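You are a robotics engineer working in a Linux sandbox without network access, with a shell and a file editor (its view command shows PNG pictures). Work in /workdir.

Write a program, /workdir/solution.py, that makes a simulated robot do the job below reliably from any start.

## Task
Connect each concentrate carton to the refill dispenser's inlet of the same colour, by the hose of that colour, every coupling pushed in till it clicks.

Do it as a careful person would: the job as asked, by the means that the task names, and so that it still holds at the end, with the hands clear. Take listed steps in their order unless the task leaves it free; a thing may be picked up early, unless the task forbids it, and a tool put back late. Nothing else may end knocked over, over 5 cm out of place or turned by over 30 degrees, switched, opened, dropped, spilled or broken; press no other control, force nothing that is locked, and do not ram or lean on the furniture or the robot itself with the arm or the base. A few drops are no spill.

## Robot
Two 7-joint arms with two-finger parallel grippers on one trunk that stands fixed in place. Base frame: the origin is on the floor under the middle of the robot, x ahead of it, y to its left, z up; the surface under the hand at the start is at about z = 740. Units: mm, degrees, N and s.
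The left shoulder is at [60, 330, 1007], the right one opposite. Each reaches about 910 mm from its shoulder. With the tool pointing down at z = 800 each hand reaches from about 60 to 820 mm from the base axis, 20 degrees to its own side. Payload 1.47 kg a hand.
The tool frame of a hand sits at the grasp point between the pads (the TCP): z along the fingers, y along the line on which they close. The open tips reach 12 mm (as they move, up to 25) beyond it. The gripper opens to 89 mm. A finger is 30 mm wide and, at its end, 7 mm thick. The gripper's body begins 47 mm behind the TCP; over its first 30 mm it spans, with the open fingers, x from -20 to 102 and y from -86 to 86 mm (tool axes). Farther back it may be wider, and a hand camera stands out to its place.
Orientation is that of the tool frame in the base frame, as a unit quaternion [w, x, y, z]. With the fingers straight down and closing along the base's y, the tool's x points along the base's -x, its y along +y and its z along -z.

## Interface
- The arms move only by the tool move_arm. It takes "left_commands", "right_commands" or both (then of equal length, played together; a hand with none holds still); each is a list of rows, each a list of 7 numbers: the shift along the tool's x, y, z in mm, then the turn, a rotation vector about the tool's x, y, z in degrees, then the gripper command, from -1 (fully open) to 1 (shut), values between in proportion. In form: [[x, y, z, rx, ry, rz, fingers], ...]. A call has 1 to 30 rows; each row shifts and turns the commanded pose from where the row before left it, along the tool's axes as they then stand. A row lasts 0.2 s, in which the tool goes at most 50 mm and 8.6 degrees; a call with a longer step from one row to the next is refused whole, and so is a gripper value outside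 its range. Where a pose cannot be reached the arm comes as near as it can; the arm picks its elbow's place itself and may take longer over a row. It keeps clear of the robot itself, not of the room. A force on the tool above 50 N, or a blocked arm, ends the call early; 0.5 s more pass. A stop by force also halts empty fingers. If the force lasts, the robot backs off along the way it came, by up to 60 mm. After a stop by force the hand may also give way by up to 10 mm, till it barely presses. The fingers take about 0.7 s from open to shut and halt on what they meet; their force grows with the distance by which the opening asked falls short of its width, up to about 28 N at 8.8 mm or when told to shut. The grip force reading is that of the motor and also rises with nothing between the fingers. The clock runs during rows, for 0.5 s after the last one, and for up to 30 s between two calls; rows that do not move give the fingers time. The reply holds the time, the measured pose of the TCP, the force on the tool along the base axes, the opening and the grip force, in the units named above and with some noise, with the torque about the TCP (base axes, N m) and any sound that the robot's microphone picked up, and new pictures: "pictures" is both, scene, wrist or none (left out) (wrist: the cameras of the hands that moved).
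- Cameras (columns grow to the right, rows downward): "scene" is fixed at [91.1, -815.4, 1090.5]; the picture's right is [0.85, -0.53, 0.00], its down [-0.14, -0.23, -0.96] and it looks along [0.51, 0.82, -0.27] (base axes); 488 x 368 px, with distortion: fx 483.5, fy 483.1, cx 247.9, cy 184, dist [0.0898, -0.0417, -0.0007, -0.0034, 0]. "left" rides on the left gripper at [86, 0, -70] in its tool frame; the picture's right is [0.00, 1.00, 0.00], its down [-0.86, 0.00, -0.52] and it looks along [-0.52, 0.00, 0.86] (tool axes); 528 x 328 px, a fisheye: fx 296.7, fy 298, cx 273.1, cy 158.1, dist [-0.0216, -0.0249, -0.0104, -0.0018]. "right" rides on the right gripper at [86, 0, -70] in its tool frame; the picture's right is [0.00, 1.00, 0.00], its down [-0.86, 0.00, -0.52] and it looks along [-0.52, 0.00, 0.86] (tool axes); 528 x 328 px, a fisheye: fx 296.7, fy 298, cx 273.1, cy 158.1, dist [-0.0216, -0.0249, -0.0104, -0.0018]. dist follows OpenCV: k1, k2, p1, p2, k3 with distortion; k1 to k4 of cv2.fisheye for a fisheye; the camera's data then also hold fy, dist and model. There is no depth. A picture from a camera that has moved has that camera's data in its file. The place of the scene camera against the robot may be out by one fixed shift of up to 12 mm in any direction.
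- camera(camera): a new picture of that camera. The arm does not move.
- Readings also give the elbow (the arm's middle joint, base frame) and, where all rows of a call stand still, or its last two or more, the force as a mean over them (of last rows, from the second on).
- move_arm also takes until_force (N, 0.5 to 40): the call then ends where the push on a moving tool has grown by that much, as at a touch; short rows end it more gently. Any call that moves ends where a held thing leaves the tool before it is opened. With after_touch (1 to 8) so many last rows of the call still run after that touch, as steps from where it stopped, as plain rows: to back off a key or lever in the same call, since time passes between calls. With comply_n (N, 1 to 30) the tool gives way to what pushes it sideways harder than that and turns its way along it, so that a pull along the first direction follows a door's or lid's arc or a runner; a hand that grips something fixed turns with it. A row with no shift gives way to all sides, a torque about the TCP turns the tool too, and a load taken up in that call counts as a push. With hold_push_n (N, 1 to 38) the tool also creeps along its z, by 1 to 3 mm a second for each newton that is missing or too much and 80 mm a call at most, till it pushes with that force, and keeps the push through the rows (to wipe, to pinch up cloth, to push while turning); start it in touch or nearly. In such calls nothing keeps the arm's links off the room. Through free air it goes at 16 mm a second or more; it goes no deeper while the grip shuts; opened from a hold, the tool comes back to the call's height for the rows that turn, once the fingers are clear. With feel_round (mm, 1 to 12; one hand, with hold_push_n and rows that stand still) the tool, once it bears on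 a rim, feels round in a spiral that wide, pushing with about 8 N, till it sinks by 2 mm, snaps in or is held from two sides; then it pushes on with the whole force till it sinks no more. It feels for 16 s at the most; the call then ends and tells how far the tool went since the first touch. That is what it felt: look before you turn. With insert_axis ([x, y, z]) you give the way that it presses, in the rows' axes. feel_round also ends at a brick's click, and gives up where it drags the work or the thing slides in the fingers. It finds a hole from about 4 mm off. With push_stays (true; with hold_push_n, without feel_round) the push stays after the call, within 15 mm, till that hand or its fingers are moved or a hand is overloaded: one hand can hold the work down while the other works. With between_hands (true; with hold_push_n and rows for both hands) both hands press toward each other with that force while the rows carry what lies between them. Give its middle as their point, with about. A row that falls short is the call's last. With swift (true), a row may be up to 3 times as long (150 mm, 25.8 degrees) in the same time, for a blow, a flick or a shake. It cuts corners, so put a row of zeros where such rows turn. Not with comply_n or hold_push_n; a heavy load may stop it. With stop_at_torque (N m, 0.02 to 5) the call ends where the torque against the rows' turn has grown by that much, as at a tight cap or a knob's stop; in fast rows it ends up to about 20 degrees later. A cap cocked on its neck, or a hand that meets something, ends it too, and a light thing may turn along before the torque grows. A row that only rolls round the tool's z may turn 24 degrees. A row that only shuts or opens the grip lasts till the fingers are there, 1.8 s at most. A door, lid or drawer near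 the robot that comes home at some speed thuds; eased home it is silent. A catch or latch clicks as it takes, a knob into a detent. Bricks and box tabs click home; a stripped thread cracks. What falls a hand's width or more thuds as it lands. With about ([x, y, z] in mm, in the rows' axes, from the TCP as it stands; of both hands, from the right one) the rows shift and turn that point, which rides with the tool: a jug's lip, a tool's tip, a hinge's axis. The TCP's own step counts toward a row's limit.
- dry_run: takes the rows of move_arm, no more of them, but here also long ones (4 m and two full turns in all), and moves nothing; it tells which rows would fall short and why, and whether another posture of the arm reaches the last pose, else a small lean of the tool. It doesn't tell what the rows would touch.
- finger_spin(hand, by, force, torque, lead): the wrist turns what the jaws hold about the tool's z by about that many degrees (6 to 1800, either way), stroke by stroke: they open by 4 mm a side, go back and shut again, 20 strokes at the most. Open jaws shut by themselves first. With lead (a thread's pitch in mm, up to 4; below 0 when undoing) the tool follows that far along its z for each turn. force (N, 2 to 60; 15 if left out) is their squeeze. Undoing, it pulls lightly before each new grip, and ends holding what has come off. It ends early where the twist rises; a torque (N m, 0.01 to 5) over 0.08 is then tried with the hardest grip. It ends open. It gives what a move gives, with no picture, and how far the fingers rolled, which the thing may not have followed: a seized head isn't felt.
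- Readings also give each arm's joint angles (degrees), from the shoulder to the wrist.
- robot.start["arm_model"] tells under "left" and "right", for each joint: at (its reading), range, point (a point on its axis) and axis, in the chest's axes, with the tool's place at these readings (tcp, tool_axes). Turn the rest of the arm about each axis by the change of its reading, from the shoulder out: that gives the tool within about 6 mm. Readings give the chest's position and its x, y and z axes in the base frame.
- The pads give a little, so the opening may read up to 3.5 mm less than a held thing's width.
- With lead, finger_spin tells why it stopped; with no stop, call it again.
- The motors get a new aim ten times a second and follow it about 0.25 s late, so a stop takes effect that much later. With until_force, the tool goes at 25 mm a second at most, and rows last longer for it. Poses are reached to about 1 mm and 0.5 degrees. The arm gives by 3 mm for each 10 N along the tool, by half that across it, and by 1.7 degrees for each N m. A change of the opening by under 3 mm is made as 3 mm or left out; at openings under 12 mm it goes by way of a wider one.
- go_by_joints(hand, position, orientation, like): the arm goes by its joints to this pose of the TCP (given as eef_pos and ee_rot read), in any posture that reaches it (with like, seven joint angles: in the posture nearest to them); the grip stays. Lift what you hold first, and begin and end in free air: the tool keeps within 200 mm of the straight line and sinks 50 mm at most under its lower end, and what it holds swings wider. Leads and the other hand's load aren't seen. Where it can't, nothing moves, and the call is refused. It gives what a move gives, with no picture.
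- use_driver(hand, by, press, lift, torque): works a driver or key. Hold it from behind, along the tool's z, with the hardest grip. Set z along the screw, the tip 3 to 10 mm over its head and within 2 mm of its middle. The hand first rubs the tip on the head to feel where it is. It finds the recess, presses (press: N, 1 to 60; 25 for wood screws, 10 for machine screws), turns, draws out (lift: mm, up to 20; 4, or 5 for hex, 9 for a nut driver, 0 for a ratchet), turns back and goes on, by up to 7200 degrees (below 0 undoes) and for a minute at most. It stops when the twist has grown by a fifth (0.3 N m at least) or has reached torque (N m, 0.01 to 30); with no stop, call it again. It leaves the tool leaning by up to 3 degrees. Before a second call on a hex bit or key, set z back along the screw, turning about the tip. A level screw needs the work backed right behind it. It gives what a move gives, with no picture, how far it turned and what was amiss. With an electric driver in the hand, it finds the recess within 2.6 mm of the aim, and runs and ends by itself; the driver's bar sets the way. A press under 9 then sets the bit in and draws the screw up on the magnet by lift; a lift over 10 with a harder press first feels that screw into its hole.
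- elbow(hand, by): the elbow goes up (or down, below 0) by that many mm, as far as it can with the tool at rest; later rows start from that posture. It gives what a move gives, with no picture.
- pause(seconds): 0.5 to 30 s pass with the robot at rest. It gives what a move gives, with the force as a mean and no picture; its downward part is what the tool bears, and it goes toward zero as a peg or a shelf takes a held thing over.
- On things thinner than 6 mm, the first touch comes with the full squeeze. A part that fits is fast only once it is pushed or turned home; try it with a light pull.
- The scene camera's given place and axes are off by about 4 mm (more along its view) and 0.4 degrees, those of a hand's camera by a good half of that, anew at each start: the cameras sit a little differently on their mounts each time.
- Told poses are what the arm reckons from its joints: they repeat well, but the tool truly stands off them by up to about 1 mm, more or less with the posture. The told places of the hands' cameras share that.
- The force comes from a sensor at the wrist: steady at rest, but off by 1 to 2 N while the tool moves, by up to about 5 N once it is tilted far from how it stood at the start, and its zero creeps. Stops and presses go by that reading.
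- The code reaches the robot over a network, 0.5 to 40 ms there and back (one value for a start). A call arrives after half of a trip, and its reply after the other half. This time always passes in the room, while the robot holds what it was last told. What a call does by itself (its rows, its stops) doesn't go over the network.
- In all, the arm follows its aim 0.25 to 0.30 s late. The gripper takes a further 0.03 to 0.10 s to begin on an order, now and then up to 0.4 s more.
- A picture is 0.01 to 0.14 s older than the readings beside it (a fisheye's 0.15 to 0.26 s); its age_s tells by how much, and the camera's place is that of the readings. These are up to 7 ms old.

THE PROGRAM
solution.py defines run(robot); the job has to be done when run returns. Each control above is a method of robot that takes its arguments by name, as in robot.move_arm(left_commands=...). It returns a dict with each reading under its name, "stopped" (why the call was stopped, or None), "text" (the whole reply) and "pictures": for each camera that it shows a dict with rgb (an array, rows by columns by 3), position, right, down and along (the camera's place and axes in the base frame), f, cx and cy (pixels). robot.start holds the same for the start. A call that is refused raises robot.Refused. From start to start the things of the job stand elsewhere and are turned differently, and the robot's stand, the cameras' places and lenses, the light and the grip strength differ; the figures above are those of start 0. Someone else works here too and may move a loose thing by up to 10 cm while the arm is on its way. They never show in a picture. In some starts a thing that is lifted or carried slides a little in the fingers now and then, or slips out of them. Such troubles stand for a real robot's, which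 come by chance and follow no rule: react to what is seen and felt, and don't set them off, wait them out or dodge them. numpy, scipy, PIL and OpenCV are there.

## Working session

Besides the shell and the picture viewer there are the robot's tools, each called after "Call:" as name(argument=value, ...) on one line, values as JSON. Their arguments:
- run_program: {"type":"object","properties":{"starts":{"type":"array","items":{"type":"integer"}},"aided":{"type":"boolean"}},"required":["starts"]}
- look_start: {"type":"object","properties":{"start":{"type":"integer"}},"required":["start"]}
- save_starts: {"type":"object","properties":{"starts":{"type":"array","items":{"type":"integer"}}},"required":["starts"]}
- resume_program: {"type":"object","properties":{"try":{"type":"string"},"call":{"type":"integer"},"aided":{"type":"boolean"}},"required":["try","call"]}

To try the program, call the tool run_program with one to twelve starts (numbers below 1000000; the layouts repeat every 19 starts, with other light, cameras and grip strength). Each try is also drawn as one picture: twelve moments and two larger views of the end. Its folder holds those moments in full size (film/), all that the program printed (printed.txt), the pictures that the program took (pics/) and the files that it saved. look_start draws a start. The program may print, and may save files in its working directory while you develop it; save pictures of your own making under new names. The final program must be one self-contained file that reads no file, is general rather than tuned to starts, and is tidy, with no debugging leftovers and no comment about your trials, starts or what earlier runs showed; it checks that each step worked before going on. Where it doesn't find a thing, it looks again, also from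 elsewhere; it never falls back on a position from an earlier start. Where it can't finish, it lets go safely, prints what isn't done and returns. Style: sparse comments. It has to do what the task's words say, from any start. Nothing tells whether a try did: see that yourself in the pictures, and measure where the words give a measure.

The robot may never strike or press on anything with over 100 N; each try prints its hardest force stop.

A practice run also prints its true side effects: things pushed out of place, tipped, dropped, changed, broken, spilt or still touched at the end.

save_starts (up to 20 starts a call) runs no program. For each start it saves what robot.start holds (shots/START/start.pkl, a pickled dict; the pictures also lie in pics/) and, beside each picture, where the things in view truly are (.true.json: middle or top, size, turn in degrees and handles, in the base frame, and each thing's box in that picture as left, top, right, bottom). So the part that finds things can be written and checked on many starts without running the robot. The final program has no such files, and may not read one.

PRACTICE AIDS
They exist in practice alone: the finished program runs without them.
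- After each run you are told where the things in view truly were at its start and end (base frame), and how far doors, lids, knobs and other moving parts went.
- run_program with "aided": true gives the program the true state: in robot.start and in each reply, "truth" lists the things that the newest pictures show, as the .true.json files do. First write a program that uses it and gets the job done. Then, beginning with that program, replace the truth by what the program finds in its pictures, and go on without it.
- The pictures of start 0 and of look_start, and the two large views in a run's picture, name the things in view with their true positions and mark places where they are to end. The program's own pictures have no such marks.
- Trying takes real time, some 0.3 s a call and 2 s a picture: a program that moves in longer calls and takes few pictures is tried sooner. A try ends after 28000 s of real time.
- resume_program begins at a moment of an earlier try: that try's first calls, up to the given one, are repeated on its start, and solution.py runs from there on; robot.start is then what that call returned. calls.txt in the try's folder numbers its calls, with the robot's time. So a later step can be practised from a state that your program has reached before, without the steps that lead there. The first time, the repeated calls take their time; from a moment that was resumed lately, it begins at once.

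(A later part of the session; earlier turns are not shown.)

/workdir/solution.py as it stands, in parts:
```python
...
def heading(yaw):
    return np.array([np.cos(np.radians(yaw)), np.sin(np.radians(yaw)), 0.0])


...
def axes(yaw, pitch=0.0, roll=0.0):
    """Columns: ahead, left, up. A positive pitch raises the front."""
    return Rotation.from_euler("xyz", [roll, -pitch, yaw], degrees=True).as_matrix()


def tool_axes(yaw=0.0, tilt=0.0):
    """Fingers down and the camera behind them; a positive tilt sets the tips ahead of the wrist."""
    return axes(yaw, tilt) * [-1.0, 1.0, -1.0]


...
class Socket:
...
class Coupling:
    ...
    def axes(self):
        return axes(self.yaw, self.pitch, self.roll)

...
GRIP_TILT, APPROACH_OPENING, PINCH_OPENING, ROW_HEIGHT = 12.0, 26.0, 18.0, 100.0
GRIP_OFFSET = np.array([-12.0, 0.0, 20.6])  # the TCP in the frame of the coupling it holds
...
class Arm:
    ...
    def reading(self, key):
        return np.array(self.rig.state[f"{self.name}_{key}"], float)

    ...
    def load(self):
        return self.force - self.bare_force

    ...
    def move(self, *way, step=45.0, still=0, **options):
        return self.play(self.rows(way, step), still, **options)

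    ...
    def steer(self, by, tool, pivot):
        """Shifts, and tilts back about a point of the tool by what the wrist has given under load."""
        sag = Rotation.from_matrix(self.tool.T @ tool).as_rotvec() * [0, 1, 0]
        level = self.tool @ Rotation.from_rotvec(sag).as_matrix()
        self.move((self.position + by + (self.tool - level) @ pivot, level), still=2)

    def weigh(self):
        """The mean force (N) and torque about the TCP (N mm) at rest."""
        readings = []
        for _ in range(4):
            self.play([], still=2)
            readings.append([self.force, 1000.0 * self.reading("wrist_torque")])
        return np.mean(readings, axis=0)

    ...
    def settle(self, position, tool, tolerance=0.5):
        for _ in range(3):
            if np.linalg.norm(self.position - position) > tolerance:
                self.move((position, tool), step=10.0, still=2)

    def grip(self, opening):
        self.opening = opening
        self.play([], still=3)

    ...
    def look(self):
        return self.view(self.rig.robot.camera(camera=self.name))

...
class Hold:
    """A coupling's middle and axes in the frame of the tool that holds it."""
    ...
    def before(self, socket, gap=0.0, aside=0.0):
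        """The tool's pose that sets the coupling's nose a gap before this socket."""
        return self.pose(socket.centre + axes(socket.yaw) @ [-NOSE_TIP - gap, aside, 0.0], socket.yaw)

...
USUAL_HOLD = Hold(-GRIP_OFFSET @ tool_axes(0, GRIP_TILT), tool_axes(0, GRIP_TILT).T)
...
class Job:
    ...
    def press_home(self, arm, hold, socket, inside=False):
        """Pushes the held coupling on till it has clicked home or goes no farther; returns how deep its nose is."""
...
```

Call:
resume_program(try="040_start205", call=889)

```text
start 205: the program ran to its end; ended at 1844 s after 36 calls; force stops 0; side effects: yellow hose a is still touched; picture: runs/042_start205/film.png
truly, at the start (base frame, mm): purple hose middle [329.0, 139.0, 774.0]; purple hose coupling middle [421.0, 245.0, 751.0], turned -41.0 degrees; purple hose coupling middle [463.0, 155.0, 752.0], turned 8.0 degrees; blue hose middle [347.0, 406.0, 744.0]; blue hose coupling middle [488.0, 414.0, 749.0], turned -103.0 degrees; blue hose coupling middle [469.0, 336.0, 749.0], turned -103.0 degrees; pink hose middle [365.0, 60.0, 744.0]; pink hose coupling middle [508.0, 58.0, 749.0], turned -105.0 degrees; pink hose coupling middle [482.0, -16.0, 749.0], turned -106.0 degrees; green hose middle [311.0, -177.0, 744.0]; green hose coupling middle [397.0, -288.0, 749.0], turned -126.0 degrees; green hose coupling middle [442.0, -229.0, 749.0], turned -129.0 degrees; yellow hose middle [357.0, -117.0, 748.0]; yellow hose coupling middle [477.0, -55.0, 749.0], turned -49.0 degrees; yellow hose coupling middle [462.0, -37.0, 749.0], turned -69.0 degrees; refill dispenser middle [633.0, -5.0, 875.0], turned -90.0 degrees
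truly, at the end (base frame, mm): purple hose middle [299.0, 283.0, 748.0]; purple hose coupling middle [433.0, 305.0, 752.0], turned 110.0 degrees; purple hose coupling middle [423.0, 280.0, 750.0], turned 75.0 degrees; blue hose middle [323.0, 359.0, 744.0]; blue hose coupling middle [448.0, 416.0, 749.0], turned -79.0 degrees; blue hose coupling middle [459.0, 369.0, 749.0], turned -73.0 degrees; pink hose middle [406.0, 119.0, 759.0]; pink hose coupling middle [539.0, 155.0, 780.0], turned -90.0 degrees; pink hose coupling middle [539.0, 75.0, 780.0], turned -90.0 degrees; green hose middle [407.0, -93.0, 759.0]; green hose coupling middle [539.0, -165.0, 780.0], turned -90.0 degrees; green hose coupling middle [539.0, -5.0, 780.0], turned -89.0 degrees; yellow hose middle [412.0, -156.0, 753.0]; yellow hose coupling middle [539.0, -267.0, 779.0], turned -90.0 degrees; yellow hose coupling middle [527.0, -6.0, 749.0], turned -52.0 degrees; dish liquid carton middle [634.0, -267.0, 790.0], turned -90.0 degrees
11 [ 517.2 -256.5  799.7] F [-21.5   1.    5.7] Tz -0.07 yaw -4.1 None None
12 [ 517.5 -256.9  799.9] F [-22.9  -0.3   5.8] Tz -0.1 yaw -3.6 None None
13 [ 518.  -257.8  799.4] F [-26.1  -0.    6.2] Tz -0.11 yaw -3.6 None None
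14 [ 518.  -258.   799.3] F [-26.8  -0.7   5.3] Tz -0.13 yaw -3.1 None None
15 [ 518.2 -258.6  799.7] F [-26.7  -1.1   4.5] Tz -0.12 yaw -3.2 None None
16 [ 518.8 -260.4  799.3] F [-28.   -1.7   4.8] Tz -0.09 yaw -2.9 None None
17 [ 518.8 -260.6  799.2] F [-30.1  -1.4   5.5] Tz -0.15 yaw -2.7 None None
18 [ 519.5 -262.3  799.2] F [-30.1  -2.4   4.8] Tz -0.11 yaw -2.5 None None
19 [ 520.  -263.5  799.2] F [-30.7  -2.7   3.8] Tz -0.15 yaw -2.0 None None
20 [ 520.  -263.8  799.1] F [-32.8  -3.    4.6] Tz -0.16 yaw -1.7 None None
21 [ 520.  -263.9  799.1] F [-35.   -2.9   5.7] Tz -0.13 yaw -1.5 None None
22 [ 520.4 -264.8  799.2] F [-35.4  -3.2   4.6] Tz -0.1 yaw -1.5 None None
23 [ 521.  -266.   799.2] F [-35.8  -2.9   3.2] Tz -0.12 yaw -1.3 None None
24 [ 521.1 -266.3  799.1] F [-36.6  -1.4   3.2] Tz -0.19 yaw -0.7 None None
25 [ 521.2 -266.3  799.2] F [-38.2  -1.4   4.9] Tz -0.16 yaw -0.7 None None
26 [ 521.3 -266.4  799.3] F [-37.7  -1.    4.3] Tz -0.13 yaw -0.6 None None
27 [ 521.9 -266.3  799. ] F [-37.7  -1.1   4. ] Tz -0.16 yaw -0.3 None None
28 [ 522.2 -266.3  799.2] F [-37.4  -1.    4. ] Tz -0.1 yaw -0.4 None None
29 [ 522.3 -266.4  799.2] F [-38.3  -0.7   5.3] Tz -0.1 yaw -0.3 None None
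30 [ 522.8 -266.6  799.4] F [-38.5  -0.5   5.7] Tz -0.09 yaw -0.3 None None
31 [ 523.1 -266.6  799.3] F [-38.3  -0.2   4.3] Tz -0.08 yaw -0.2 None None
32 [ 523.2 -266.6  799.3] F [-37.7   0.3   4.2] Tz -0.07 yaw -0.2 None None
33 [ 523.7 -266.6  799.4] F [-38.6   0.4   5.3] Tz -0.06 yaw -0.0 None None
34 [ 528.5 -266.6  799.5] F [-34.9  -0.5   0.6] Tz 0.05 yaw -0.2 None snap
```

```bash
cd /workdir && sed -i "s/^MODE = 'follow'/MODE = 'step'/; s/if k > 10: print/if k > 22: print/" ex/p2.py && cat solution_038.py ex/p2.py > solution.py
```

```text
(no output)
```

Call:
resume_program(try="040_start205", call=889)

```text
start 205: the program ran to its end; ended at 1845 s after 37 calls; force stops 0; side effects: refill dish is still touched; yellow hose a is still touched; picture: runs/043_start205/film.png
truly, at the start (base frame, mm): purple hose middle [329.0, 139.0, 774.0]; purple hose coupling middle [421.0, 245.0, 751.0], turned -41.0 degrees; purple hose coupling middle [463.0, 155.0, 752.0], turned 8.0 degrees; blue hose middle [347.0, 406.0, 744.0]; blue hose coupling middle [488.0, 414.0, 749.0], turned -103.0 degrees; blue hose coupling middle [469.0, 336.0, 749.0], turned -103.0 degrees; pink hose middle [365.0, 60.0, 744.0]; pink hose coupling middle [508.0, 58.0, 749.0], turned -105.0 degrees; pink hose coupling middle [482.0, -16.0, 749.0], turned -106.0 degrees; green hose middle [311.0, -177.0, 744.0]; green hose coupling middle [397.0, -288.0, 749.0], turned -126.0 degrees; green hose coupling middle [442.0, -229.0, 749.0], turned -129.0 degrees; yellow hose middle [357.0, -117.0, 748.0]; yellow hose coupling middle [477.0, -55.0, 749.0], turned -49.0 degrees; yellow hose coupling middle [462.0, -37.0, 749.0], turned -69.0 degrees; refill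 dispenser middle [633.0, -5.0, 875.0], turned -90.0 degrees
truly, at the end (base frame, mm): purple hose middle [299.0, 283.0, 748.0]; purple hose coupling middle [433.0, 305.0, 752.0], turned 110.0 degrees; purple hose coupling middle [423.0, 280.0, 750.0], turned 75.0 degrees; blue hose middle [323.0, 359.0, 744.0]; blue hose coupling middle [448.0, 416.0, 749.0], turned -79.0 degrees; blue hose coupling middle [459.0, 369.0, 749.0], turned -73.0 degrees; pink hose middle [406.0, 119.0, 759.0]; pink hose coupling middle [539.0, 155.0, 780.0], turned -90.0 degrees; pink hose coupling middle [539.0, 75.0, 780.0], turned -90.0 degrees; green hose middle [407.0, -93.0, 759.0]; green hose coupling middle [539.0, -165.0, 780.0], turned -90.0 degrees; green hose coupling middle [539.0, -5.0, 780.0], turned -89.0 degrees; yellow hose middle [410.0, -151.0, 753.0]; yellow hose coupling middle [535.0, -266.0, 779.0], turned -93.0 degrees; yellow hose coupling middle [527.0, -5.0, 749.0], turned -53.0 degrees; dish liquid carton middle [634.0, -267.0, 790.0], turned -90.0 degrees
23 [ 520.3 -263.2  799.5] F [-36.6  -1.4   4.7] Tz 0.13 yaw -4.1 None None
24 [ 520.9 -264.5  799.3] F [-34.7  -2.6   2.4] Tz 0.18 yaw -4.0 None None
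25 [ 521.2 -264.6  799.4] F [-37.7  -1.8   4.3] Tz 0.17 yaw -4.0 None None
26 [ 521.8 -264.9  799.4] F [-38.4  -1.6   5.3] Tz 0.17 yaw -4.0 None None
27 [ 521.9 -264.9  799.4] F [-37.6   0.3   3.5] Tz 0.13 yaw -4.0 None None
28 [ 523.8 -264.9  799.3] F [-38.6   0.9   4.6] Tz 0.13 yaw -4.0 None None
29 [ 525.9 -265.1  799.1] F [-38.3   1.3   4.3] Tz 0.12 yaw -4.0 None None
30 [ 527.7 -265.2  798.9] F [-38.2   1.8   4. ] Tz 0.11 yaw -4.0 None None
31 [ 529.3 -265.2  798.7] F [-38.2   1.8   3.6] Tz 0.11 yaw -3.9 None None
32 [ 530.  -265.4  798.8] F [-39.1   2.6   4.9] Tz 0.15 yaw -3.7 None None
33 [ 530.1 -265.5  798.9] F [-42.    3.5   8.6] Tz 0.25 yaw -3.5 None None
34 [ 530.1 -265.6  798.8] F [-44.7   4.7  10.9] Tz 0.44 yaw -3.3 None None
35 [ 530.1 -265.7  798.7] F [-46.2   5.   12.6] Tz 0.52 yaw -3.0 None None
```

```bash
cd /workdir && cp solution_038.py solution.py && python3 - <<'E'
import glob,re,collections
for f in sorted(glob.glob('runs/0[123][0-9]_*/notes.txt')):
    t=open(f).read()
    p=[int(x) for x in re.findall(r'heard snap push (\d+)',t)]
    n=re.findall(r'no click: push (\d+) touch \S+ depth (\S+)',t)
    big=[x for x in n if int(x[0])>25]
    if len(p)>=6: print(f.split('/')[1], max(p), sorted(p)[len(p)//2], big, 'drawn out' in t and 'DRAWN', end=' | ')
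E
echo; grep -n -A16 'def finish_seating' src/f_job.py; grep -n -A22 'def plug_in' src/f_job.py; grep -n 'filled' src/*.py
```

```text
010_start0 30 24 [] False | 010_start15 33 24 [] False | 010_start7 22 20 [] False | 012_start0 35 25 [] False | 012_start7 23 21 [] False | 015_start1 38 25 [] False | 015_start2 36 23 [] False | 015_start3 30 22 [] False | 015_start4 35 25 [] False | 015_start5 34 20 [] False | 015_start7 25 21 [] False | 016_start10 33 22 [] False | 016_start12 34 28 [] False | 016_start32 30 23 [] False | 016_start34 28 23 [] False | 016_start36 37 28 [] False | 018_start11 38 24 [('41', '19.7')] False | 018_start27 38 22 [('36', '19.2'), ('39', '20.4')] False | 018_start6 37 30 [] False | 018_start9 31 19 [('40', '19.2')] False | 019_start14 29 22 [] False | 019_start16 36 26 [] False | 019_start18 27 21 [] False | 019_start4 37 24 [] False | 020_start76 37 24 [] False | 020_start77 39 26 [('37', '19.8'), ('36', '19.2'), ('36', '19.0')] False | 020_start78 36 25 [] False | 020_start79 31 24 [] False | 020_start81 30 23 [] False | 022_start80 37 24 [('38', '19.7'), ('41', '18.1')] False | 022_start83 31 20 [] False | 022_start90 34 23 [] False | 022_start92 38 24 [('31', '19.1')] False | 022_start96 30 24 [('29', '24.2')] False | 023_start100 34 27 [] False | 023_start95 28 24 [] False | 023_start97 38 22 [] False | 024_start120 27 23 [] False | 024_start122 37 25 [] False | 024_start123 27 24 [] False | 024_start124 25 23 [] False | 024_start125 37 24 [] False | 025_start126 31 22 [('39', '8.5')] False | 025_start127 34 23 [('39', '20.4')] False | 025_start129 37 23 [] False | 025_start131 40 22 [('41', '17.0'), ('41', '17.2'), ('41', '17.2'), ('38', '21.1')] False | 025_start132 38 22 [] False | 026_start131 23 22 [('38', '19.0')] False | 026_start134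 32 23 [] False | 026_start137 37 23 [] False | 026_start147 38 22 [] False | 026_start149 24 23 [] False | 027_start155 39 23 [('38', '19.2')] False | 027_start156 37 22 [('37', '19.8')] False | 027_start163 35 22 [] False | 027_start167 24 22 [] False | 027_start169 24 23 [] False | 029_start193 33 22 [] False | 037_start127 35 24 [] False | 037_start131 26 23 [] False | 037_start155 32 23 [] False | 037_start156 24 22 [] False | 037_start193 37 23 [] False | 
459:    def finish_seating(self, arm, socket):
460-        """Pushes a half-seated coupling on with fresh grips; one that does not click is drawn out again."""
461-        for depth in (5.0, 3.0, 4.0, 3.0):
462-            if self.rig.clicked or not self.regrip(arm, socket, depth):
463-                return
464-            self.press_home(arm, USUAL_HOLD, socket, inside=True)
465-        if not self.rig.clicked and self.regrip(arm, socket, 5.0):
466-            arm.feel_to((arm.position - 20.0 * socket.inward, None), limit=15.0)
467-            note("   drawn out", arm.load)  # dev
468-
469-    def tug(self, end, record):
470-        """Pinches the hose behind a coupling that can't be gripped, and draws it out into the open."""
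471-        pinch = self.scene.pinch(end, record.pinches)
472-        if pinch is None:
473-            return False
474-        position, tool, pull = pinch
475-        arm = self.ready_arm([(position + UP * 130, tool), (position, tool), (position + pull, tool)], record)
430:    def plug_in(self, arm, hold, socket):
431-        """Brings the held coupling into its socket; true if it has clicked in."""
432-        inward, self.rig.clicked = socket.inward, False
433-        self.line_up(arm, hold, socket, 7.0)
434-        hold = self.check_hold(arm, hold, socket)
435-        for search in (0, 0, 0, 0, 5):
436-            if not self.line_up(arm, hold, socket, 7.0):
437-                continue
438-            if search:
439-                arm.shift(5.0 * inward)
440-                arm.play([], still=5, hold_push_n=8, feel_round=search, insert_axis=(arm.tool.T @ inward).tolist())
441-                note("   felt", arm.position - hold.before(socket)[0], self.rig.state.get("heard"))  # dev
442-                arm.shift(-1.0 * inward, still=3)
443-            depth = self.press_home(arm, hold, socket)
444-            if self.rig.clicked or depth > 5:
445-                self.finish_seating(arm, socket)
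446-                break
447-            hold = self.back_off(arm, hold, socket, depth)
448-        socket.filled = self.rig.clicked
449-        return socket.filled
450-
451-    def regrip(self, arm, socket, depth):
452-        """Grips a half-seated coupling anew, in line with the hole; false if it has fallen out."""
src/b_vision.py:11:    filled: bool = False
src/b_vision.py:166:        filled = (own + 0.6 * other)[:, 2 * count:]
src/b_vision.py:167:        core, tail, nose = filled[:, :len(CORE_POINTS)], filled[:, len(CORE_POINTS):-1], own[:, -1]
src/b_vision.py:242:        filled = cv2.GaussianBlur(((total / np.maximum(seen, 1)) ** 2).astype("f4"), (0, 0), 5.5 / pitch)
src/b_vision.py:243:        filled *= 1 - 0.003 * rise
src/b_vision.py:244:        best, height = np.maximum(best, filled), np.where(filled > best, rise, height)
src/e_scene.py:36:        """Checks the filled sockets, and finds and follows the hoses."""
src/e_scene.py:41:            known = [self.check_seat(socket) for socket in self.sockets_of(colour) if socket.filled]
src/e_scene.py:51:                socket.filled = False
src/e_scene.py:57:        """Finds a filled socket again that has been moved, by the coupling that stands out of it."""
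src/e_scene.py:85:            if socket.filled and ((local > [-37, -11, -45]) & (local < [0, 11, 12])).all(axis=1).any():
src/f_job.py:284:                    if socket.filled:
src/f_job.py:448:        socket.filled = self.rig.clicked
src/f_job.py:449:        return socket.filled
src/f_job.py:507:        """Looks and moves by turns till every socket is filled; after an idle round it looks from elsewhere."""
src/f_job.py:514:                if all(socket.filled for socket in self.scene.sockets):
src/f_job.py:525:        missing = {colour: 2 - sum(socket.filled for socket in self.scene.sockets_of(colour)) for colour in COLOURS}
```

```bash
cd /workdir && cat > ex/p3.py <<'E'

def probe(robot):
    job = Job(robot); arm = job.rig.arms[0]; arm.opening = 0.0
    job.rig.state = robot.move_arm(right_commands=[[0,0,0,0,0,0,1]]*3)
    yaw = USUAL_HOLD.yaw(arm.tool)
    hold = Hold(USUAL_HOLD.centre, arm.tool.T @ axes(yaw))
    socket = Socket('yellow', arm.position + arm.tool @ hold.nose + 7 * heading(yaw), yaw)
    np.set_printoptions(precision=1, suppress=True, linewidth=200)
    print(job.press_home(arm, hold, socket), job.rig.clicked)
    socket.centre, socket.yaw = np.array([551.0, -266.5, 780.0]), 0.0
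    neck = Hold(-(GRIP_OFFSET - [21.0, 0, 1.5]) @ tool_axes(0, GRIP_TILT), USUAL_HOLD.frame)
    arm.grip(APPROACH_OPENING); arm.look()
    arm.settle(*neck.before(socket, -7.0), 0.8); arm.look()
    arm.grip(0.0); print('width', arm.width, arm.force); arm.look()
    at_face, tool = neck.before(socket); rest = arm.force; inward = socket.inward
    for k in range(40):
        force = arm.force - rest; push = -force @ inward; depth = (arm.position - at_face) @ inward
        if push > 46 or job.rig.clicked or depth > 22: break
        arm.steer((2.5 if push < 3 else 1.8 if push < 25 else 1.1) * inward + 0.1 * (force + push * inward), tool, neck.nose)
        print(k, '%.1f' % depth, arm.position, 'F', arm.force, 'T', arm.reading('wrist_torque').round(2).tolist(), 'w', arm.width, job.rig.state['stopped'], job.rig.state.get('heard'))
    arm.look()
def run(robot):
    probe(robot)
E
cat solution_038.py ex/p3.py > solution.py
```

```text
(no output)
```

Call:
resume_program(try="040_start205", call=889)

```text
start 205: the program ran to its end; ended at 1902 s after 89 calls; force stops 0; side effects: yellow hose a is still touched; picture: runs/044_start205/film.png
truly, at the start (base frame, mm): purple hose middle [329.0, 139.0, 774.0]; purple hose coupling middle [421.0, 245.0, 751.0], turned -41.0 degrees; purple hose coupling middle [463.0, 155.0, 752.0], turned 8.0 degrees; blue hose middle [347.0, 406.0, 744.0]; blue hose coupling middle [488.0, 414.0, 749.0], turned -103.0 degrees; blue hose coupling middle [469.0, 336.0, 749.0], turned -103.0 degrees; pink hose middle [365.0, 60.0, 744.0]; pink hose coupling middle [508.0, 58.0, 749.0], turned -105.0 degrees; pink hose coupling middle [482.0, -16.0, 749.0], turned -106.0 degrees; green hose middle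 [311.0, -177.0, 744.0]; green hose coupling middle [397.0, -288.0, 749.0], turned -126.0 degrees; green hose coupling middle [442.0, -229.0, 749.0], turned -129.0 degrees; yellow hose middle [357.0, -117.0, 748.0]; yellow hose coupling middle [477.0, -55.0, 749.0], turned -49.0 degrees; yellow hose coupling middle [462.0, -37.0, 749.0], turned -69.0 degrees; refill dispenser middle [633.0, -5.0, 875.0], turned -90.0 degrees
truly, at the end (base frame, mm): purple hose middle [299.0, 283.0, 748.0]; purple hose coupling middle [433.0, 305.0, 752.0], turned 110.0 degrees; purple hose coupling middle [423.0, 280.0, 750.0], turned 75.0 degrees; blue hose middle [323.0, 359.0, 744.0]; blue hose coupling middle [448.0, 416.0, 749.0], turned -79.0 degrees; blue hose coupling middle [459.0, 369.0, 749.0], turned -73.0 degrees; pink hose middle [406.0, 119.0, 759.0]; pink hose coupling middle [539.0, 155.0, 780.0], turned -90.0 degrees; pink hose coupling middle [539.0, 75.0, 780.0], turned -90.0 degrees; green hose middle [407.0, -93.0, 759.0]; green hose coupling middle [539.0, -165.0, 780.0], turned -90.0 degrees; green hose coupling middle [539.0, -5.0, 780.0], turned -89.0 degrees; yellow hose middle [410.0, -154.0, 752.0]; yellow hose coupling middle [535.0, -267.0, 779.0], turned -90.0 degrees; yellow hose coupling middle [527.0, -5.0, 749.0], turned -52.0 degrees; dish liquid carton middle [634.0, -267.0, 790.0], turned -90.0 degrees
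 [-35.3   0.5   5.8] T [-0.01, 0.55, -0.03] w 10.8 None None
14 7.7 [ 498.8 -266.5  795.8] F [-37.4   0.7   6.9] T [0.02, 0.53, -0.04] w 10.8 None None
15 7.8 [ 498.9 -266.5  795.9] F [-38.1   1.    5.6] T [0.03, 0.57, -0.04] w 10.8 None None
16 7.9 [ 498.8 -266.6  795.8] F [-40.4  -0.    7.2] T [0.03, 0.6, -0.08] w 10.8 None None
17 7.8 [ 498.9 -266.7  795.8] F [-40.1   0.6   6.7] T [0.01, 0.6, -0.07] w 10.8 None None
18 7.9 [ 498.9 -266.6  795.8] F [-41.3   1.1   7.9] T [0.02, 0.61, -0.02] w 10.8 None None
19 7.9 [ 499.1 -266.6  795.9] F [-40.9   1.4   7.5] T [0.04, 0.56, -0.01] w 10.8 None None
20 8.1 [ 499.1 -266.6  795.8] F [-40.7   0.6   7. ] T [0.06, 0.61, -0.03] w 10.8 None None
21 8.1 [ 499.1 -266.7  795.9] F [-40.3   1.2   6.8] T [0.06, 0.59, 0.0] w 10.8 None None
22 8.1 [ 499.3 -266.8  795.9] F [-41.6   1.4   8.4] T [0.02, 0.57, 0.03] w 10.8 None None
23 8.3 [ 499.4 -266.8  796. ] F [-41.    0.8   8.1] T [0.03, 0.58, -0.01] w 10.8 None None
24 8.4 [ 499.2 -266.7  795.8] F [-41.6   1.2   8.1] T [0.0, 0.64, 0.02] w 10.8 None None
25 8.2 [ 499.3 -266.8  795.8] F [-39.7   1.7   5.9] T [0.04, 0.6, 0.02] w 10.8 None None
26 8.3 [ 499.4 -266.9  795.9] F [-40.4   1.9   6.8] T [0.05, 0.61, -0.02] w 10.8 None None
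27 8.4 [ 499.5 -266.9  796. ] F [-40.2   1.4   6.8] T [0.01, 0.59, -0.01] w 10.8 None None
28 8.5 [ 499.6 -266.9  796. ] F [-41.6   1.8   8.2] T [0.0, 0.63, 0.04] w 10.8 None None
29 8.6 [ 499.3 -266.9  796.2] F [-41.5   1.1   8.1] T [0.02, 0.0, -0.08] w 10.8 stopped in row 3 (right hand): the arm was blocked; the commanded pose is now the measured one None
30 8.3 [ 499.4 -267.   796.3] F [-5.1  0.3  2.7] T [0.01, 0.01, -0.04] w 10.8 None None
31 8.4 [ 499.4 -266.9  796.3] F [-9.6 -0.6  5.3] T [0.0, 0.01, -0.06] w 10.8 None None
32 8.4 [ 499.3 -266.9  795.9] F [-11.5   0.    5.4] T [-0.06, 0.04, -0.02] w 10.8 None None
33 8.3 [ 499.4 -267.   795.9] F [-15.    0.2   6.4] T [-0.02, 0.12, -0.03] w 10.8 None None
34 8.4 [ 499.5 -266.9  796. ] F [-19.1  -0.7   8.9] T [0.0, 0.16, -0.06] w 10.8 None None
35 8.5 [ 499.4 -266.9  795.9] F [-20.3  -0.3   7.8] T [-0.01, 0.25, -0.06] w 10.8 None None
36 8.4 [ 499.3 -267.   795.8] F [-24.5   0.2   9.6] T [0.0, 0.29, -0.05] w 10.8 None None
37 8.3 [ 499.3 -267.   795.8] F [-27.8   0.8   9.9] T [0.0, 0.27, -0.03] w 10.8 None None
38 8.3 [ 499.4 -267.   795.9] F [-29.1  -0.1   9.2] T [-0.01, 0.34, -0.05] w 10.8 None None
39 8.4 [ 499.5 -267.   796. ] F [-29.7   0.3   8. ] T [-0.04, 0.35, -0.05] w 10.8 None None
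```

```bash
cd /workdir && cp solution_038.py solution.py && cat > t48.py <<'E'
import pickle,glob,numpy as np,sys
from scipy.spatial.transform import Rotation as R
import solution as S
rows=[]
for d in sorted(glob.glob('runs/02[2-9]_*/log.pkl')+glob.glob('runs/020_*/log.pkl')+glob.glob('runs/037_*/log.pkl')):
    L=pickle.load(open(d,'rb'))
    for i,(n,kw,r) in enumerate(L):
        if n=='move_arm' and 'snap' in str(r.get('heard')):
            h='left' if 'left_commands' in kw else 'right'
            p=L[i-1][2]
            if h+'_mean force' not in p: continue
            j=i-1
            while j>i-60 and (h+'_mean force' not in L[j][2] or abs(L[j][2][h+'_mean force'][0])>1.5): j-=1
            f0=np.array(L[j][2].get(h+'_mean force',[0,0,0]));t0=np.array(L[j][2][h+'_wrist_torque'])
            f=np.array(p[h+'_mean force'])-f0;t=(np.array(p[h+'_wrist_torque'])-t0)*1000
            T=R.from_quat(np.roll(p[h+'_ee_rot'],-1)).as_matrix()
            arm=T@(S.USUAL_HOLD.centre+22*S.USUAL_HOLD.frame[:,0])
            m=t-np.cross(arm,f)
            rows.append((d.split('/')[1],h[0],p[h+'_eef_pos'][1],*f,*m,p[h+'_joint angles'][0]*(1 if h=='left' else -1)<0, S.USUAL_HOLD.yaw(T),p[h+'_grasp_force']))
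pickle.dump(rows,open('cache/snaps.pkl','wb'))
import itertools
for k,g in itertools.groupby(rows,key=lambda r:r[0]):
    g=sorted(g,key=lambda r:r[2])
    print(k[4:],'g%.0f'%g[0][-1],' '.join('%d%s'%(-r[3],'*' if r[9] else '') for r in g))
E
python3 t48.py
```

```text
start76 g27 22* 24* 20* 33* 19* 17* 23* 25 26 19
start77 g28 23* 26* 38* 22 24* 15* 29 25 26 22
start78 g28 14 21* 27 22 17* 23* 30 23 36 21
start79 g28 29* 20* 24* 19 23* 24* 25* 15* 18 21
start81 g28 19* 18* 22* 27 16* 29 24 19 15 23
start80 g28 35 16* 32 18 16* 22* 23* 25 37 13
start83 g27 19* 29* 18* 24 19* 19* 30 14 20 20
start90 g28 22* 20* 20* 33 16* 25 26* 21 29 22
start92 g27 26* 17* 17* 19 20* 26* 22* 23 37 17
start96 g28 26* 24* 23 19 28* 28 21 23 27 23
start100 g28 21* 32* 27* 28 21* 23 22 29 34 20
start95 g28 23* 28* 27* 23* 23* 27* 17* 24 19 18
start97 g28 20* 18* 28* 14 38* 21* 21 26 20 22
start120 g28 23* 19* 26* 22* 26* 16* 20* 17 25 22
start122 g28 21* 13* 22* 24 17* 29 18 28 37 26
start123 g28 23 22* 17* 22 24* 24* 19* 23 21 26
start124 g28 14* 23* 17* 15 18 22 24* 20 25 23
start125 g27 14 23* 19* 23* 21* 35* 28 25 24 22*
start126 g28 18* 17* 17* 31* 16* 27* 22* 30 17 18
start127 g28 24* 27* 26* 27 28* 18 33 21 24 24
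start129 g28 29* 16* 23* 27 25* 32 23 28 22 35*
start131 g28 22 17* 38* 26* 26 26 25 18 28
start132 g28 20 18* 24* 28* 24* 26* 17* 21 38 20
start131 g28 25 19* 20 28* 29* 26* 21 24 16 26
start134 g28 15* 23* 32 25 29* 19* 20 27 20 20
start137 g28 18* 28* 33* 27 28* 15* 15 23 37 30
start147 g28 33 23* 27* 17* 17* 20 21* 20 15 37
start149 g29 26* 26* 17* 22* 23* 19* 21* 24 18 22
start155 g28 28* 19* 23* 22 33* 19 38* 27 26 36
start156 g28 36* 27 23* 25 16* 25* 19* 19 17 18
start163 g28 17* 17* 19* 27* 28 27* 19 28 28 34*
start167 g28 28* 21* 26* 24 14* 15 25 24 21 18
start169 g29 27 29* 30 29 24* 16 15 17 21 24*
start193 g28 22* 14* 26* 19 21* 28* 24 19 32 15
start127 g28 26* 27* 18* 25 29* 22 35 22 25 24
start131 g28 23 20* 21 28* 24* 26* 24 22 25 28
start155 g28 28* 18* 21* 21 29* 16* 30* 22 22 32
start156 g28 22* 12* 23* 15 17* 26* 18 18 24 17
start193 g27 22* 18* 25* 37 34* 27* 24 20 22 13
```

```bash
cd /workdir && python3 - <<'E'
import pickle,numpy as np
r=pickle.load(open('cache/snaps.pkl','rb'))
A=np.array([x[2:] for x in r],float) # y fx fy fz mx my mz in yaw g
p=-A[:,1]
print(np.percentile(p,[5,25,50,75,90,95,99]))
for lo,hi in((0,18),(18,22),(22,26),(26,30),(30,34),(34,45)):
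    m=(p>=lo)&(p<hi); print(lo,hi,m.sum(),'fy %.1f fz %.1f my %.0f |my| %.0f |mz| %.0f yaw %.1f in %.2f'%(np.abs(A[m,2]).mean(),A[m,3].mean(),A[m,5].mean(),np.abs(A[m,5]).mean(),np.abs(A[m,6]).mean(),np.abs(A[m,8]).mean(),A[m,7].mean()))
for x in r:
    if -x[3]>33.5: print(x[0],x[1],'y %d F %.0f %.1f %.1f M %d %d %d in %d yaw %.1f'%x[2:11])
E
```

```text
[15.604 19.59  23.35  26.99  30.028 34.278 38.204]
0 18 58 fy 1.9 fz 4.2 my -12 |my| 32 |mz| 16 yaw 0.3 in 0.62
18 22 93 fy 2.3 fz 5.2 my -11 |my| 43 |mz| 17 yaw 0.3 in 0.45
22 26 114 fy 2.4 fz 5.7 my -11 |my| 52 |mz| 18 yaw 0.4 in 0.45
26 30 84 fy 2.5 fz 5.5 my 6 |my| 45 |mz| 16 yaw 0.5 in 0.58
30 34 19 fy 2.5 fz 4.4 my 44 |my| 91 |mz| 19 yaw 0.5 in 0.32
34 45 21 fy 1.3 fz 4.9 my 103 |my| 123 |mz| 26 yaw 0.5 in 0.43
020_start76 r y -144 F -34 -2.6 1.8 M 13 -82 3 in 1 yaw 0.8
020_start77 r y -85 F -38 -0.7 3.1 M 10 153 -26 in 1 yaw 0.8
020_start78 l y 195 F -36 1.1 4.8 M -32 -123 -5 in 0 yaw -0.4
022_start80 l y 145 F -37 2.0 6.0 M -1 56 34 in 0 yaw -0.3
022_start80 r y -354 F -36 -0.6 6.3 M 15 121 3 in 0 yaw -0.5
022_start90 l y -144 F -34 5.1 3.0 M -14 109 14 in 0 yaw -0.3
022_start92 l y 148 F -37 1.7 5.0 M 11 115 36 in 0 yaw -0.5
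023_start100 l y 243 F -34 0.4 5.8 M -48 25 2 in 0 yaw -0.1
023_start97 r y -55 F -38 -1.6 2.9 M -2 168 2 in 1 yaw 0.9
024_start122 l y 244 F -37 0.3 5.7 M -16 180 -6 in 0 yaw -0.6
024_start125 r y -15 F -36 -3.4 6.4 M 36 166 -36 in 1 yaw 0.8
025_start127 l y 75 F -34 2.2 6.5 M -17 -28 9 in 0 yaw -0.3
025_start129 l y 339 F -36 0.0 6.1 M 7 267 -42 in 1 yaw 0.5
025_start131 r y -95 F -39 -2.5 5.9 M 41 -90 63 in 1 yaw 0.6
025_start132 l y 195 F -38 0.3 5.0 M -6 101 -13 in 0 yaw -0.1
026_start137 r y -185 F -34 -3.3 3.6 M -31 376 -14 in 1 yaw 0.4
026_start137 l y 143 F -37 2.6 6.4 M -53 121 -12 in 0 yaw -0.2
026_start147 r y -354 F -34 1.2 5.1 M 20 108 14 in 0 yaw -0.5
026_start147 l y 235 F -38 -0.7 4.8 M 65 293 74 in 0 yaw -0.7
027_start155 l y 75 F -39 2.7 3.9 M 25 15 28 in 1 yaw -1.2
027_start155 l y 334 F -36 0.7 5.6 M -14 18 -18 in 0 yaw 0.2
027_start156 r y -353 F -37 -0.9 1.0 M -1 25 -39 in 1 yaw 0.2
027_start163 l y 285 F -34 0.9 6.8 M 21 127 0 in 1 yaw -0.1
037_start127 l y 76 F -35 0.2 2.7 M -13 93 19 in 0 yaw -1.1
037_start193 l y -46 F -37 2.1 3.9 M 7 151 58 in 0 yaw -1.0
037_start193 r y -6 F -34 -1.8 3.9 M 17 168 -13 in 1 yaw 0.6
```

```bash
cd /workdir && cat > ex/p4.py <<'E'

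GAIN = 0.006
def probe(robot):
    job = Job(robot); arm = job.rig.arms[0]; arm.opening = 0.0
    job.rig.state = robot.move_arm(right_commands=[[0,0,0,0,0,0,1]]*3)
    yaw = USUAL_HOLD.yaw(arm.tool)
    hold = Hold(USUAL_HOLD.centre, arm.tool.T @ axes(yaw))
    socket = Socket('yellow', arm.position + arm.tool @ hold.nose + 7 * heading(yaw), yaw)
    np.set_printoptions(precision=1, suppress=True, linewidth=200)
    at_face, tool = hold.before(socket); rest, rest_t = arm.weigh(); inward = socket.inward
    pitch, turned = 0.0, 0.0
    pivot = hold.centre + 22 * hold.frame[:, 0]
    for k in range(50):
        force = arm.force - rest
        m = 1000 * arm.reading('wrist_torque') - rest_t - np.cross(arm.tool @ pivot, force)
        depth = (arm.position - at_face) @ inward
        push = -force @ inward
        inside = depth > 4
        if k > 8: print(k, arm.position, 'F', force, 'M', m.round(), 'yaw %.1f pitch %.1f' % (hold.yaw(arm.tool), pitch), job.rig.state['stopped'], job.rig.state.get('heard'))
        if push > 42 or job.rig.clicked or depth > 18: break
        turn = 0.0
        if push > 22:
            pitch = np.clip(pitch - GAIN * m[1], -6, 6)
            turn = GAIN * m[2]
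        step = 2.5 if push < 3 else 1.8 if push < 25 else 1.1
        by = step * inward + 0.1 * (force + push * inward) * inside
        goal = axes(hold.yaw(arm.tool), pitch) @ hold.frame.T
        sag = Rotation.from_matrix(arm.tool.T @ goal).as_rotvec() * [0, 1, 0]
        level = axes(turn) @ arm.tool @ Rotation.from_rotvec(sag).as_matrix()
        arm.move((arm.position + by + (arm.tool - level) @ pivot, level), still=2)
def run(robot):
    probe(robot)
E
cat solution_038.py ex/p4.py > solution.py
```

```text
(no output)
```

Call:
resume_program(try="040_start205", call=889)

```text
start 205: the program ran to its end; ended at 1834 s after 28 calls; force stops 0; side effects: yellow hose a is still touched; picture: runs/045_start205/film.png
truly, at the start (base frame, mm): purple hose middle [329.0, 139.0, 774.0]; purple hose coupling middle [421.0, 245.0, 751.0], turned -41.0 degrees; purple hose coupling middle [463.0, 155.0, 752.0], turned 8.0 degrees; blue hose middle [347.0, 406.0, 744.0]; blue hose coupling middle [488.0, 414.0, 749.0], turned -103.0 degrees; blue hose coupling middle [469.0, 336.0, 749.0], turned -103.0 degrees; pink hose middle [365.0, 60.0, 744.0]; pink hose coupling middle [508.0, 58.0, 749.0], turned -105.0 degrees; pink hose coupling middle [482.0, -16.0, 749.0], turned -106.0 degrees; green hose middle [311.0, -177.0, 744.0]; green hose coupling middle [397.0, -288.0, 749.0], turned -126.0 degrees; green hose coupling middle [442.0, -229.0, 749.0], turned -129.0 degrees; yellow hose middle [357.0, -117.0, 748.0]; yellow hose coupling middle [477.0, -55.0, 749.0], turned -49.0 degrees; yellow hose coupling middle [462.0, -37.0, 749.0], turned -69.0 degrees; refill dispenser middle [633.0, -5.0, 875.0], turned -90.0 degrees
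truly, at the end (base frame, mm): purple hose middle [299.0, 283.0, 748.0]; purple hose coupling middle [433.0, 305.0, 752.0], turned 110.0 degrees; purple hose coupling middle [423.0, 280.0, 750.0], turned 75.0 degrees; blue hose middle [323.0, 359.0, 744.0]; blue hose coupling middle [448.0, 416.0, 749.0], turned -79.0 degrees; blue hose coupling middle [459.0, 369.0, 749.0], turned -73.0 degrees; pink hose middle [406.0, 119.0, 759.0]; pink hose coupling middle [539.0, 155.0, 780.0], turned -90.0 degrees; pink hose coupling middle [539.0, 75.0, 780.0], turned -90.0 degrees; green hose middle [407.0, -93.0, 759.0]; green hose coupling middle [539.0, -165.0, 780.0], turned -90.0 degrees; green hose coupling middle [539.0, -5.0, 780.0], turned -89.0 degrees; yellow hose middle [412.0, -154.0, 753.0]; yellow hose coupling middle [539.0, -267.0, 779.0], turned -91.0 degrees; yellow hose coupling middle [527.0, -5.0, 749.0], turned -52.0 degrees; dish liquid carton middle [634.0, -267.0, 790.0], turned -90.0 degrees
9 [ 516.  -254.9  799.9] F [-14.2   0.4   4.1] M [-15. -31.  -6.] yaw -4.3 pitch 0.0 None None
10 [ 516.2 -255.   799.8] F [-16.3   0.8   4.5] M [-33.  30. -17.] yaw -4.3 pitch 0.0 None None
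11 [ 516.8 -255.1  800. ] F [-19.    0.8   4.8] M [ -4.  13. -13.] yaw -4.1 pitch 0.0 None None
12 [ 517.1 -256.1  800. ] F [-20.4   0.1   5.1] M [14. 45. 11.] yaw -4.3 pitch 0.0 None None
13 [ 517.4 -256.2  800.1] F [-22.8   0.5   5.4] M [-15.  53.  21.] yaw -4.2 pitch 0.0 None None
14 [ 518.1 -257.5  799.7] F [-26.1  -0.2   7. ] M [-25.  76.  45.] yaw -4.2 pitch -0.3 None None
15 [ 518.6 -258.   799.8] F [-26.8  -0.9   5.8] M [-14.  44.  25.] yaw -3.8 pitch -0.8 None None
16 [ 519.2 -259.2  800.1] F [-27.2  -1.7   5. ] M [ 1. 52. 82.] yaw -3.8 pitch -1.0 None None
17 [ 519.3 -259.6  800.1] F [-28.4  -1.7   5.1] M [-11.  30.  55.] yaw -3.5 pitch -1.3 None None
18 [ 520.4 -261.7  800.4] F [-28.   -2.7   4.1] M [30. 53. 94.] yaw -3.0 pitch -1.5 None None
19 [ 520.6 -262.5  800.2] F [-29.4  -2.4   4.6] M [-29.  42.  28.] yaw -2.6 pitch -1.9 None None
20 [ 520.9 -263.   800.3] F [-30.1  -2.6   3.8] M [-36.  33.  53.] yaw -2.5 pitch -2.1 None None
21 [ 521.8 -264.9  800.6] F [-31.   -3.4   4. ] M [-37.  33.  65.] yaw -2.2 pitch -2.3 None None
22 [ 522.1 -265.4  800.7] F [-32.   -3.3   2.8] M [-30. -22.  47.] yaw -2.2 pitch -2.5 None None
23 [ 525.6 -265.8  800.4] F [-26.1  -3.2  -0.1] M [ -7.  88. 131.] yaw -1.2 pitch -2.4 None snap
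```

```bash
cd /workdir && cp solution_038.py solution.py; cat runs/045_start205/printed.txt | head -22
```

```text
9 [ 516.  -254.9  799.9] F [-14.2   0.4   4.1] M [-15. -31.  -6.] yaw -4.3 pitch 0.0 None None
10 [ 516.2 -255.   799.8] F [-16.3   0.8   4.5] M [-33.  30. -17.] yaw -4.3 pitch 0.0 None None
11 [ 516.8 -255.1  800. ] F [-19.    0.8   4.8] M [ -4.  13. -13.] yaw -4.1 pitch 0.0 None None
12 [ 517.1 -256.1  800. ] F [-20.4   0.1   5.1] M [14. 45. 11.] yaw -4.3 pitch 0.0 None None
13 [ 517.4 -256.2  800.1] F [-22.8   0.5   5.4] M [-15.  53.  21.] yaw -4.2 pitch 0.0 None None
14 [ 518.1 -257.5  799.7] F [-26.1  -0.2   7. ] M [-25.  76.  45.] yaw -4.2 pitch -0.3 None None
15 [ 518.6 -258.   799.8] F [-26.8  -0.9   5.8] M [-14.  44.  25.] yaw -3.8 pitch -0.8 None None
16 [ 519.2 -259.2  800.1] F [-27.2  -1.7   5. ] M [ 1. 52. 82.] yaw -3.8 pitch -1.0 None None
17 [ 519.3 -259.6  800.1] F [-28.4  -1.7   5.1] M [-11.  30.  55.] yaw -3.5 pitch -1.3 None None
18 [ 520.4 -261.7  800.4] F [-28.   -2.7   4.1] M [30. 53. 94.] yaw -3.0 pitch -1.5 None None
19 [ 520.6 -262.5  800.2] F [-29.4  -2.4   4.6] M [-29.  42.  28.] yaw -2.6 pitch -1.9 None None
20 [ 520.9 -263.   800.3] F [-30.1  -2.6   3.8] M [-36.  33.  53.] yaw -2.5 pitch -2.1 None None
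21 [ 521.8 -264.9  800.6] F [-31.   -3.4   4. ] M [-37.  33.  65.] yaw -2.2 pitch -2.3 None None
22 [ 522.1 -265.4  800.7] F [-32.   -3.3   2.8] M [-30. -22.  47.] yaw -2.2 pitch -2.5 None None
23 [ 525.6 -265.8  800.4] F [-26.1  -3.2  -0.1] M [ -7.  88. 131.] yaw -1.2 pitch -2.4 None snap
```

```bash
cd /workdir && sed -n 150,215p src/f_job.py; sed -n 383,392p src/f_job.py; sed -n 448,468p src/f_job.py; grep -n -A14 'def steer' src/d_motion.py; grep -n TEST_GENTLE src/*.py
```

```text
    def ready_arm(self, way, record):
        """An arm, in a posture in which it can go this way, and after a miss rather another; or None."""
        strains = [max(arm.strain(posture, pose) for pose in way) + 0.03 * (posture is ELBOW_IN)
                   for arm, posture in self.grips]
        doubts = [0.2 * (record.misses > 0 and grip is record.grip) for grip in self.grips]
        for k in np.argsort(np.add(strains, doubts)):
            arm, posture = self.grips[k]
            if strains[k] < 1.12:
                arm.withdraw(posture)
                if arm.reaches(way):
                    record.grip = self.grips[k]
                    return arm
                note("   cannot reach", arm.name, posture[0], "%.2f" % strains[k])  # dev
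                arm.withdraw()
        return None

    def take_step(self):
        """Plans the remaining moves and makes the first; false if there is none."""
        scene = self.scene
        if self.straighten_row():
            return True
        ends, sockets = self.number_ends()
        low, high = scene.row_span
        spots = np.array([[scene.face - PARK_DEPTH, y, scene.table + BODY_SIDE / 2]
                          for y in np.linspace(low - 60, high + 90, 50)])
        layout = self.lay_out(ends, sockets, spots)
        for end, record, movable in zip(ends, self.records, layout.movable):
            if movable and len(record.pinches) < 2 and np.isinf(scene.entry(end).cost) and self.tug(end, record):
                return True
        for _ in range(6 if layout.movable.any() else 0):
            self.plan = best_plan(layout, self.plan)
            number, spot, seat = (part[0, 0] for part in schedule(layout, self.plan[None])[:3])
            note("plan", describe(layout, self.plan))  # dev
            end, record, socket = ends[number], self.records[number], sockets[seat] if spot < 0 else None
            if scene.entry(end).cost > 7.0 + 3.5 * (len(record.pinches) - record.misses) and self.tug(end, record):
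                return True
            goal = seated(socket).centre if socket else spots[spot]
            grip, final = grip_pose(end, scene.table), USUAL_HOLD.pose(goal, 0.0)
            arm = self.ready_arm([(final[0] + [-50, 0, 100], final[1]), (grip[0] + UP * 90, grip[1]), grip,
                                  (final[0] + [-35, 0, 40], final[1]), final], record)
            if arm:
                note("--", len(LOG), arm.name, end.colour, end.centre, round(end.yaw), "plug" if socket else "park", goal)  # dev
                self.move_end(arm, end, record, socket, goal)
                self.plan[number, 0] = 2.0
                arm.withdraw()
                return True
            gaps = np.abs(np.r_[layout.sockets, layout.park_ys] - goal[1])
            layout.tolls[number] += 20.0 * (gaps < (35 if spot >= 0 else 1))
            layout.hindrances[number] += 1.0
        return False

    def move_end(self, arm, end, record, socket, goal):
        hold = self.pick_up(arm, end) if socket is None or self.ready_socket(arm, socket) else None
        if hold is None:
            note("FAILED pick")  # dev
            record.misses += 1
        else:
            record.misses, record.pinches = 0, ()
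            start = arm.position + arm.tool @ hold.centre
            if socket:
                goal = socket.centre - (NOSE_TIP + 25.0) * socket.inward
            most_pull = min(3.0 + len(record.snags), 7.0)
            if not self.carry(arm, hold, end, goal, socket.yaw if socket else 0.0, most_pull):
                note("FAILED carry")  # dev
                record.snags += (goal[1],)
            force = arm.force - rest
            if np.linalg.norm(force) > 3:
                arm.steer(0.2 * force, tool, hold.nose)
        return (arm.position - at_face) @ inward

    def line_up(self, arm, hold, socket, gap, aside=0.0):
        """Brings the held nose to a gap before the socket; false if something is in the way or it is lost."""
        before, tool = hold.before(socket, gap, aside)
        if np.linalg.norm(arm.position - before) > 1.0:
            above = np.r_[before[:2] - 3.0 * socket.inward[:2], arm.position[2]]
        socket.filled = self.rig.clicked
        return socket.filled

    def regrip(self, arm, socket, depth):
        """Grips a half-seated coupling anew, in line with the hole; false if it has fallen out."""
        arm.grip(APPROACH_OPENING)
        arm.settle(*USUAL_HOLD.before(socket, -depth), 0.8)
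        arm.grip(0.0)
        note("   regrip", arm.width)  # dev
        return arm.width > 15

    def finish_seating(self, arm, socket):
        """Pushes a half-seated coupling on with fresh grips; one that does not click is drawn out again."""
        for depth in (5.0, 3.0, 4.0, 3.0):
            if self.rig.clicked or not self.regrip(arm, socket, depth):
                return
            self.press_home(arm, USUAL_HOLD, socket, inside=True)
        if not self.rig.clicked and self.regrip(arm, socket, 5.0):
            arm.feel_to((arm.position - 20.0 * socket.inward, None), limit=15.0)
            note("   drawn out", arm.load)  # dev

133:    def steer(self, by, tool, pivot):
134-        """Shifts, and tilts back about a point of the tool by what the wrist has given under load."""
135-        sag = Rotation.from_matrix(self.tool.T @ tool).as_rotvec() * [0, 1, 0]
136-        level = self.tool @ Rotation.from_rotvec(sag).as_matrix()
137-        self.move((self.position + by + (self.tool - level) @ pivot, level), still=2)
138-
139-    def weigh(self):
140-        """The mean force (N) and torque about the TCP (N mm) at rest."""
141-        readings = []
142-        for _ in range(4):
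143-            self.play([], still=2)
144-            readings.append([self.force, 1000.0 * self.reading("wrist_torque")])
145-        return np.mean(readings, axis=0)
146-
147-    def feel_to(self, *way, limit=6.0):
src/f_job.py:35:        if TEST_GENTLE and self is not USUAL_HOLD: return False  # dev
```

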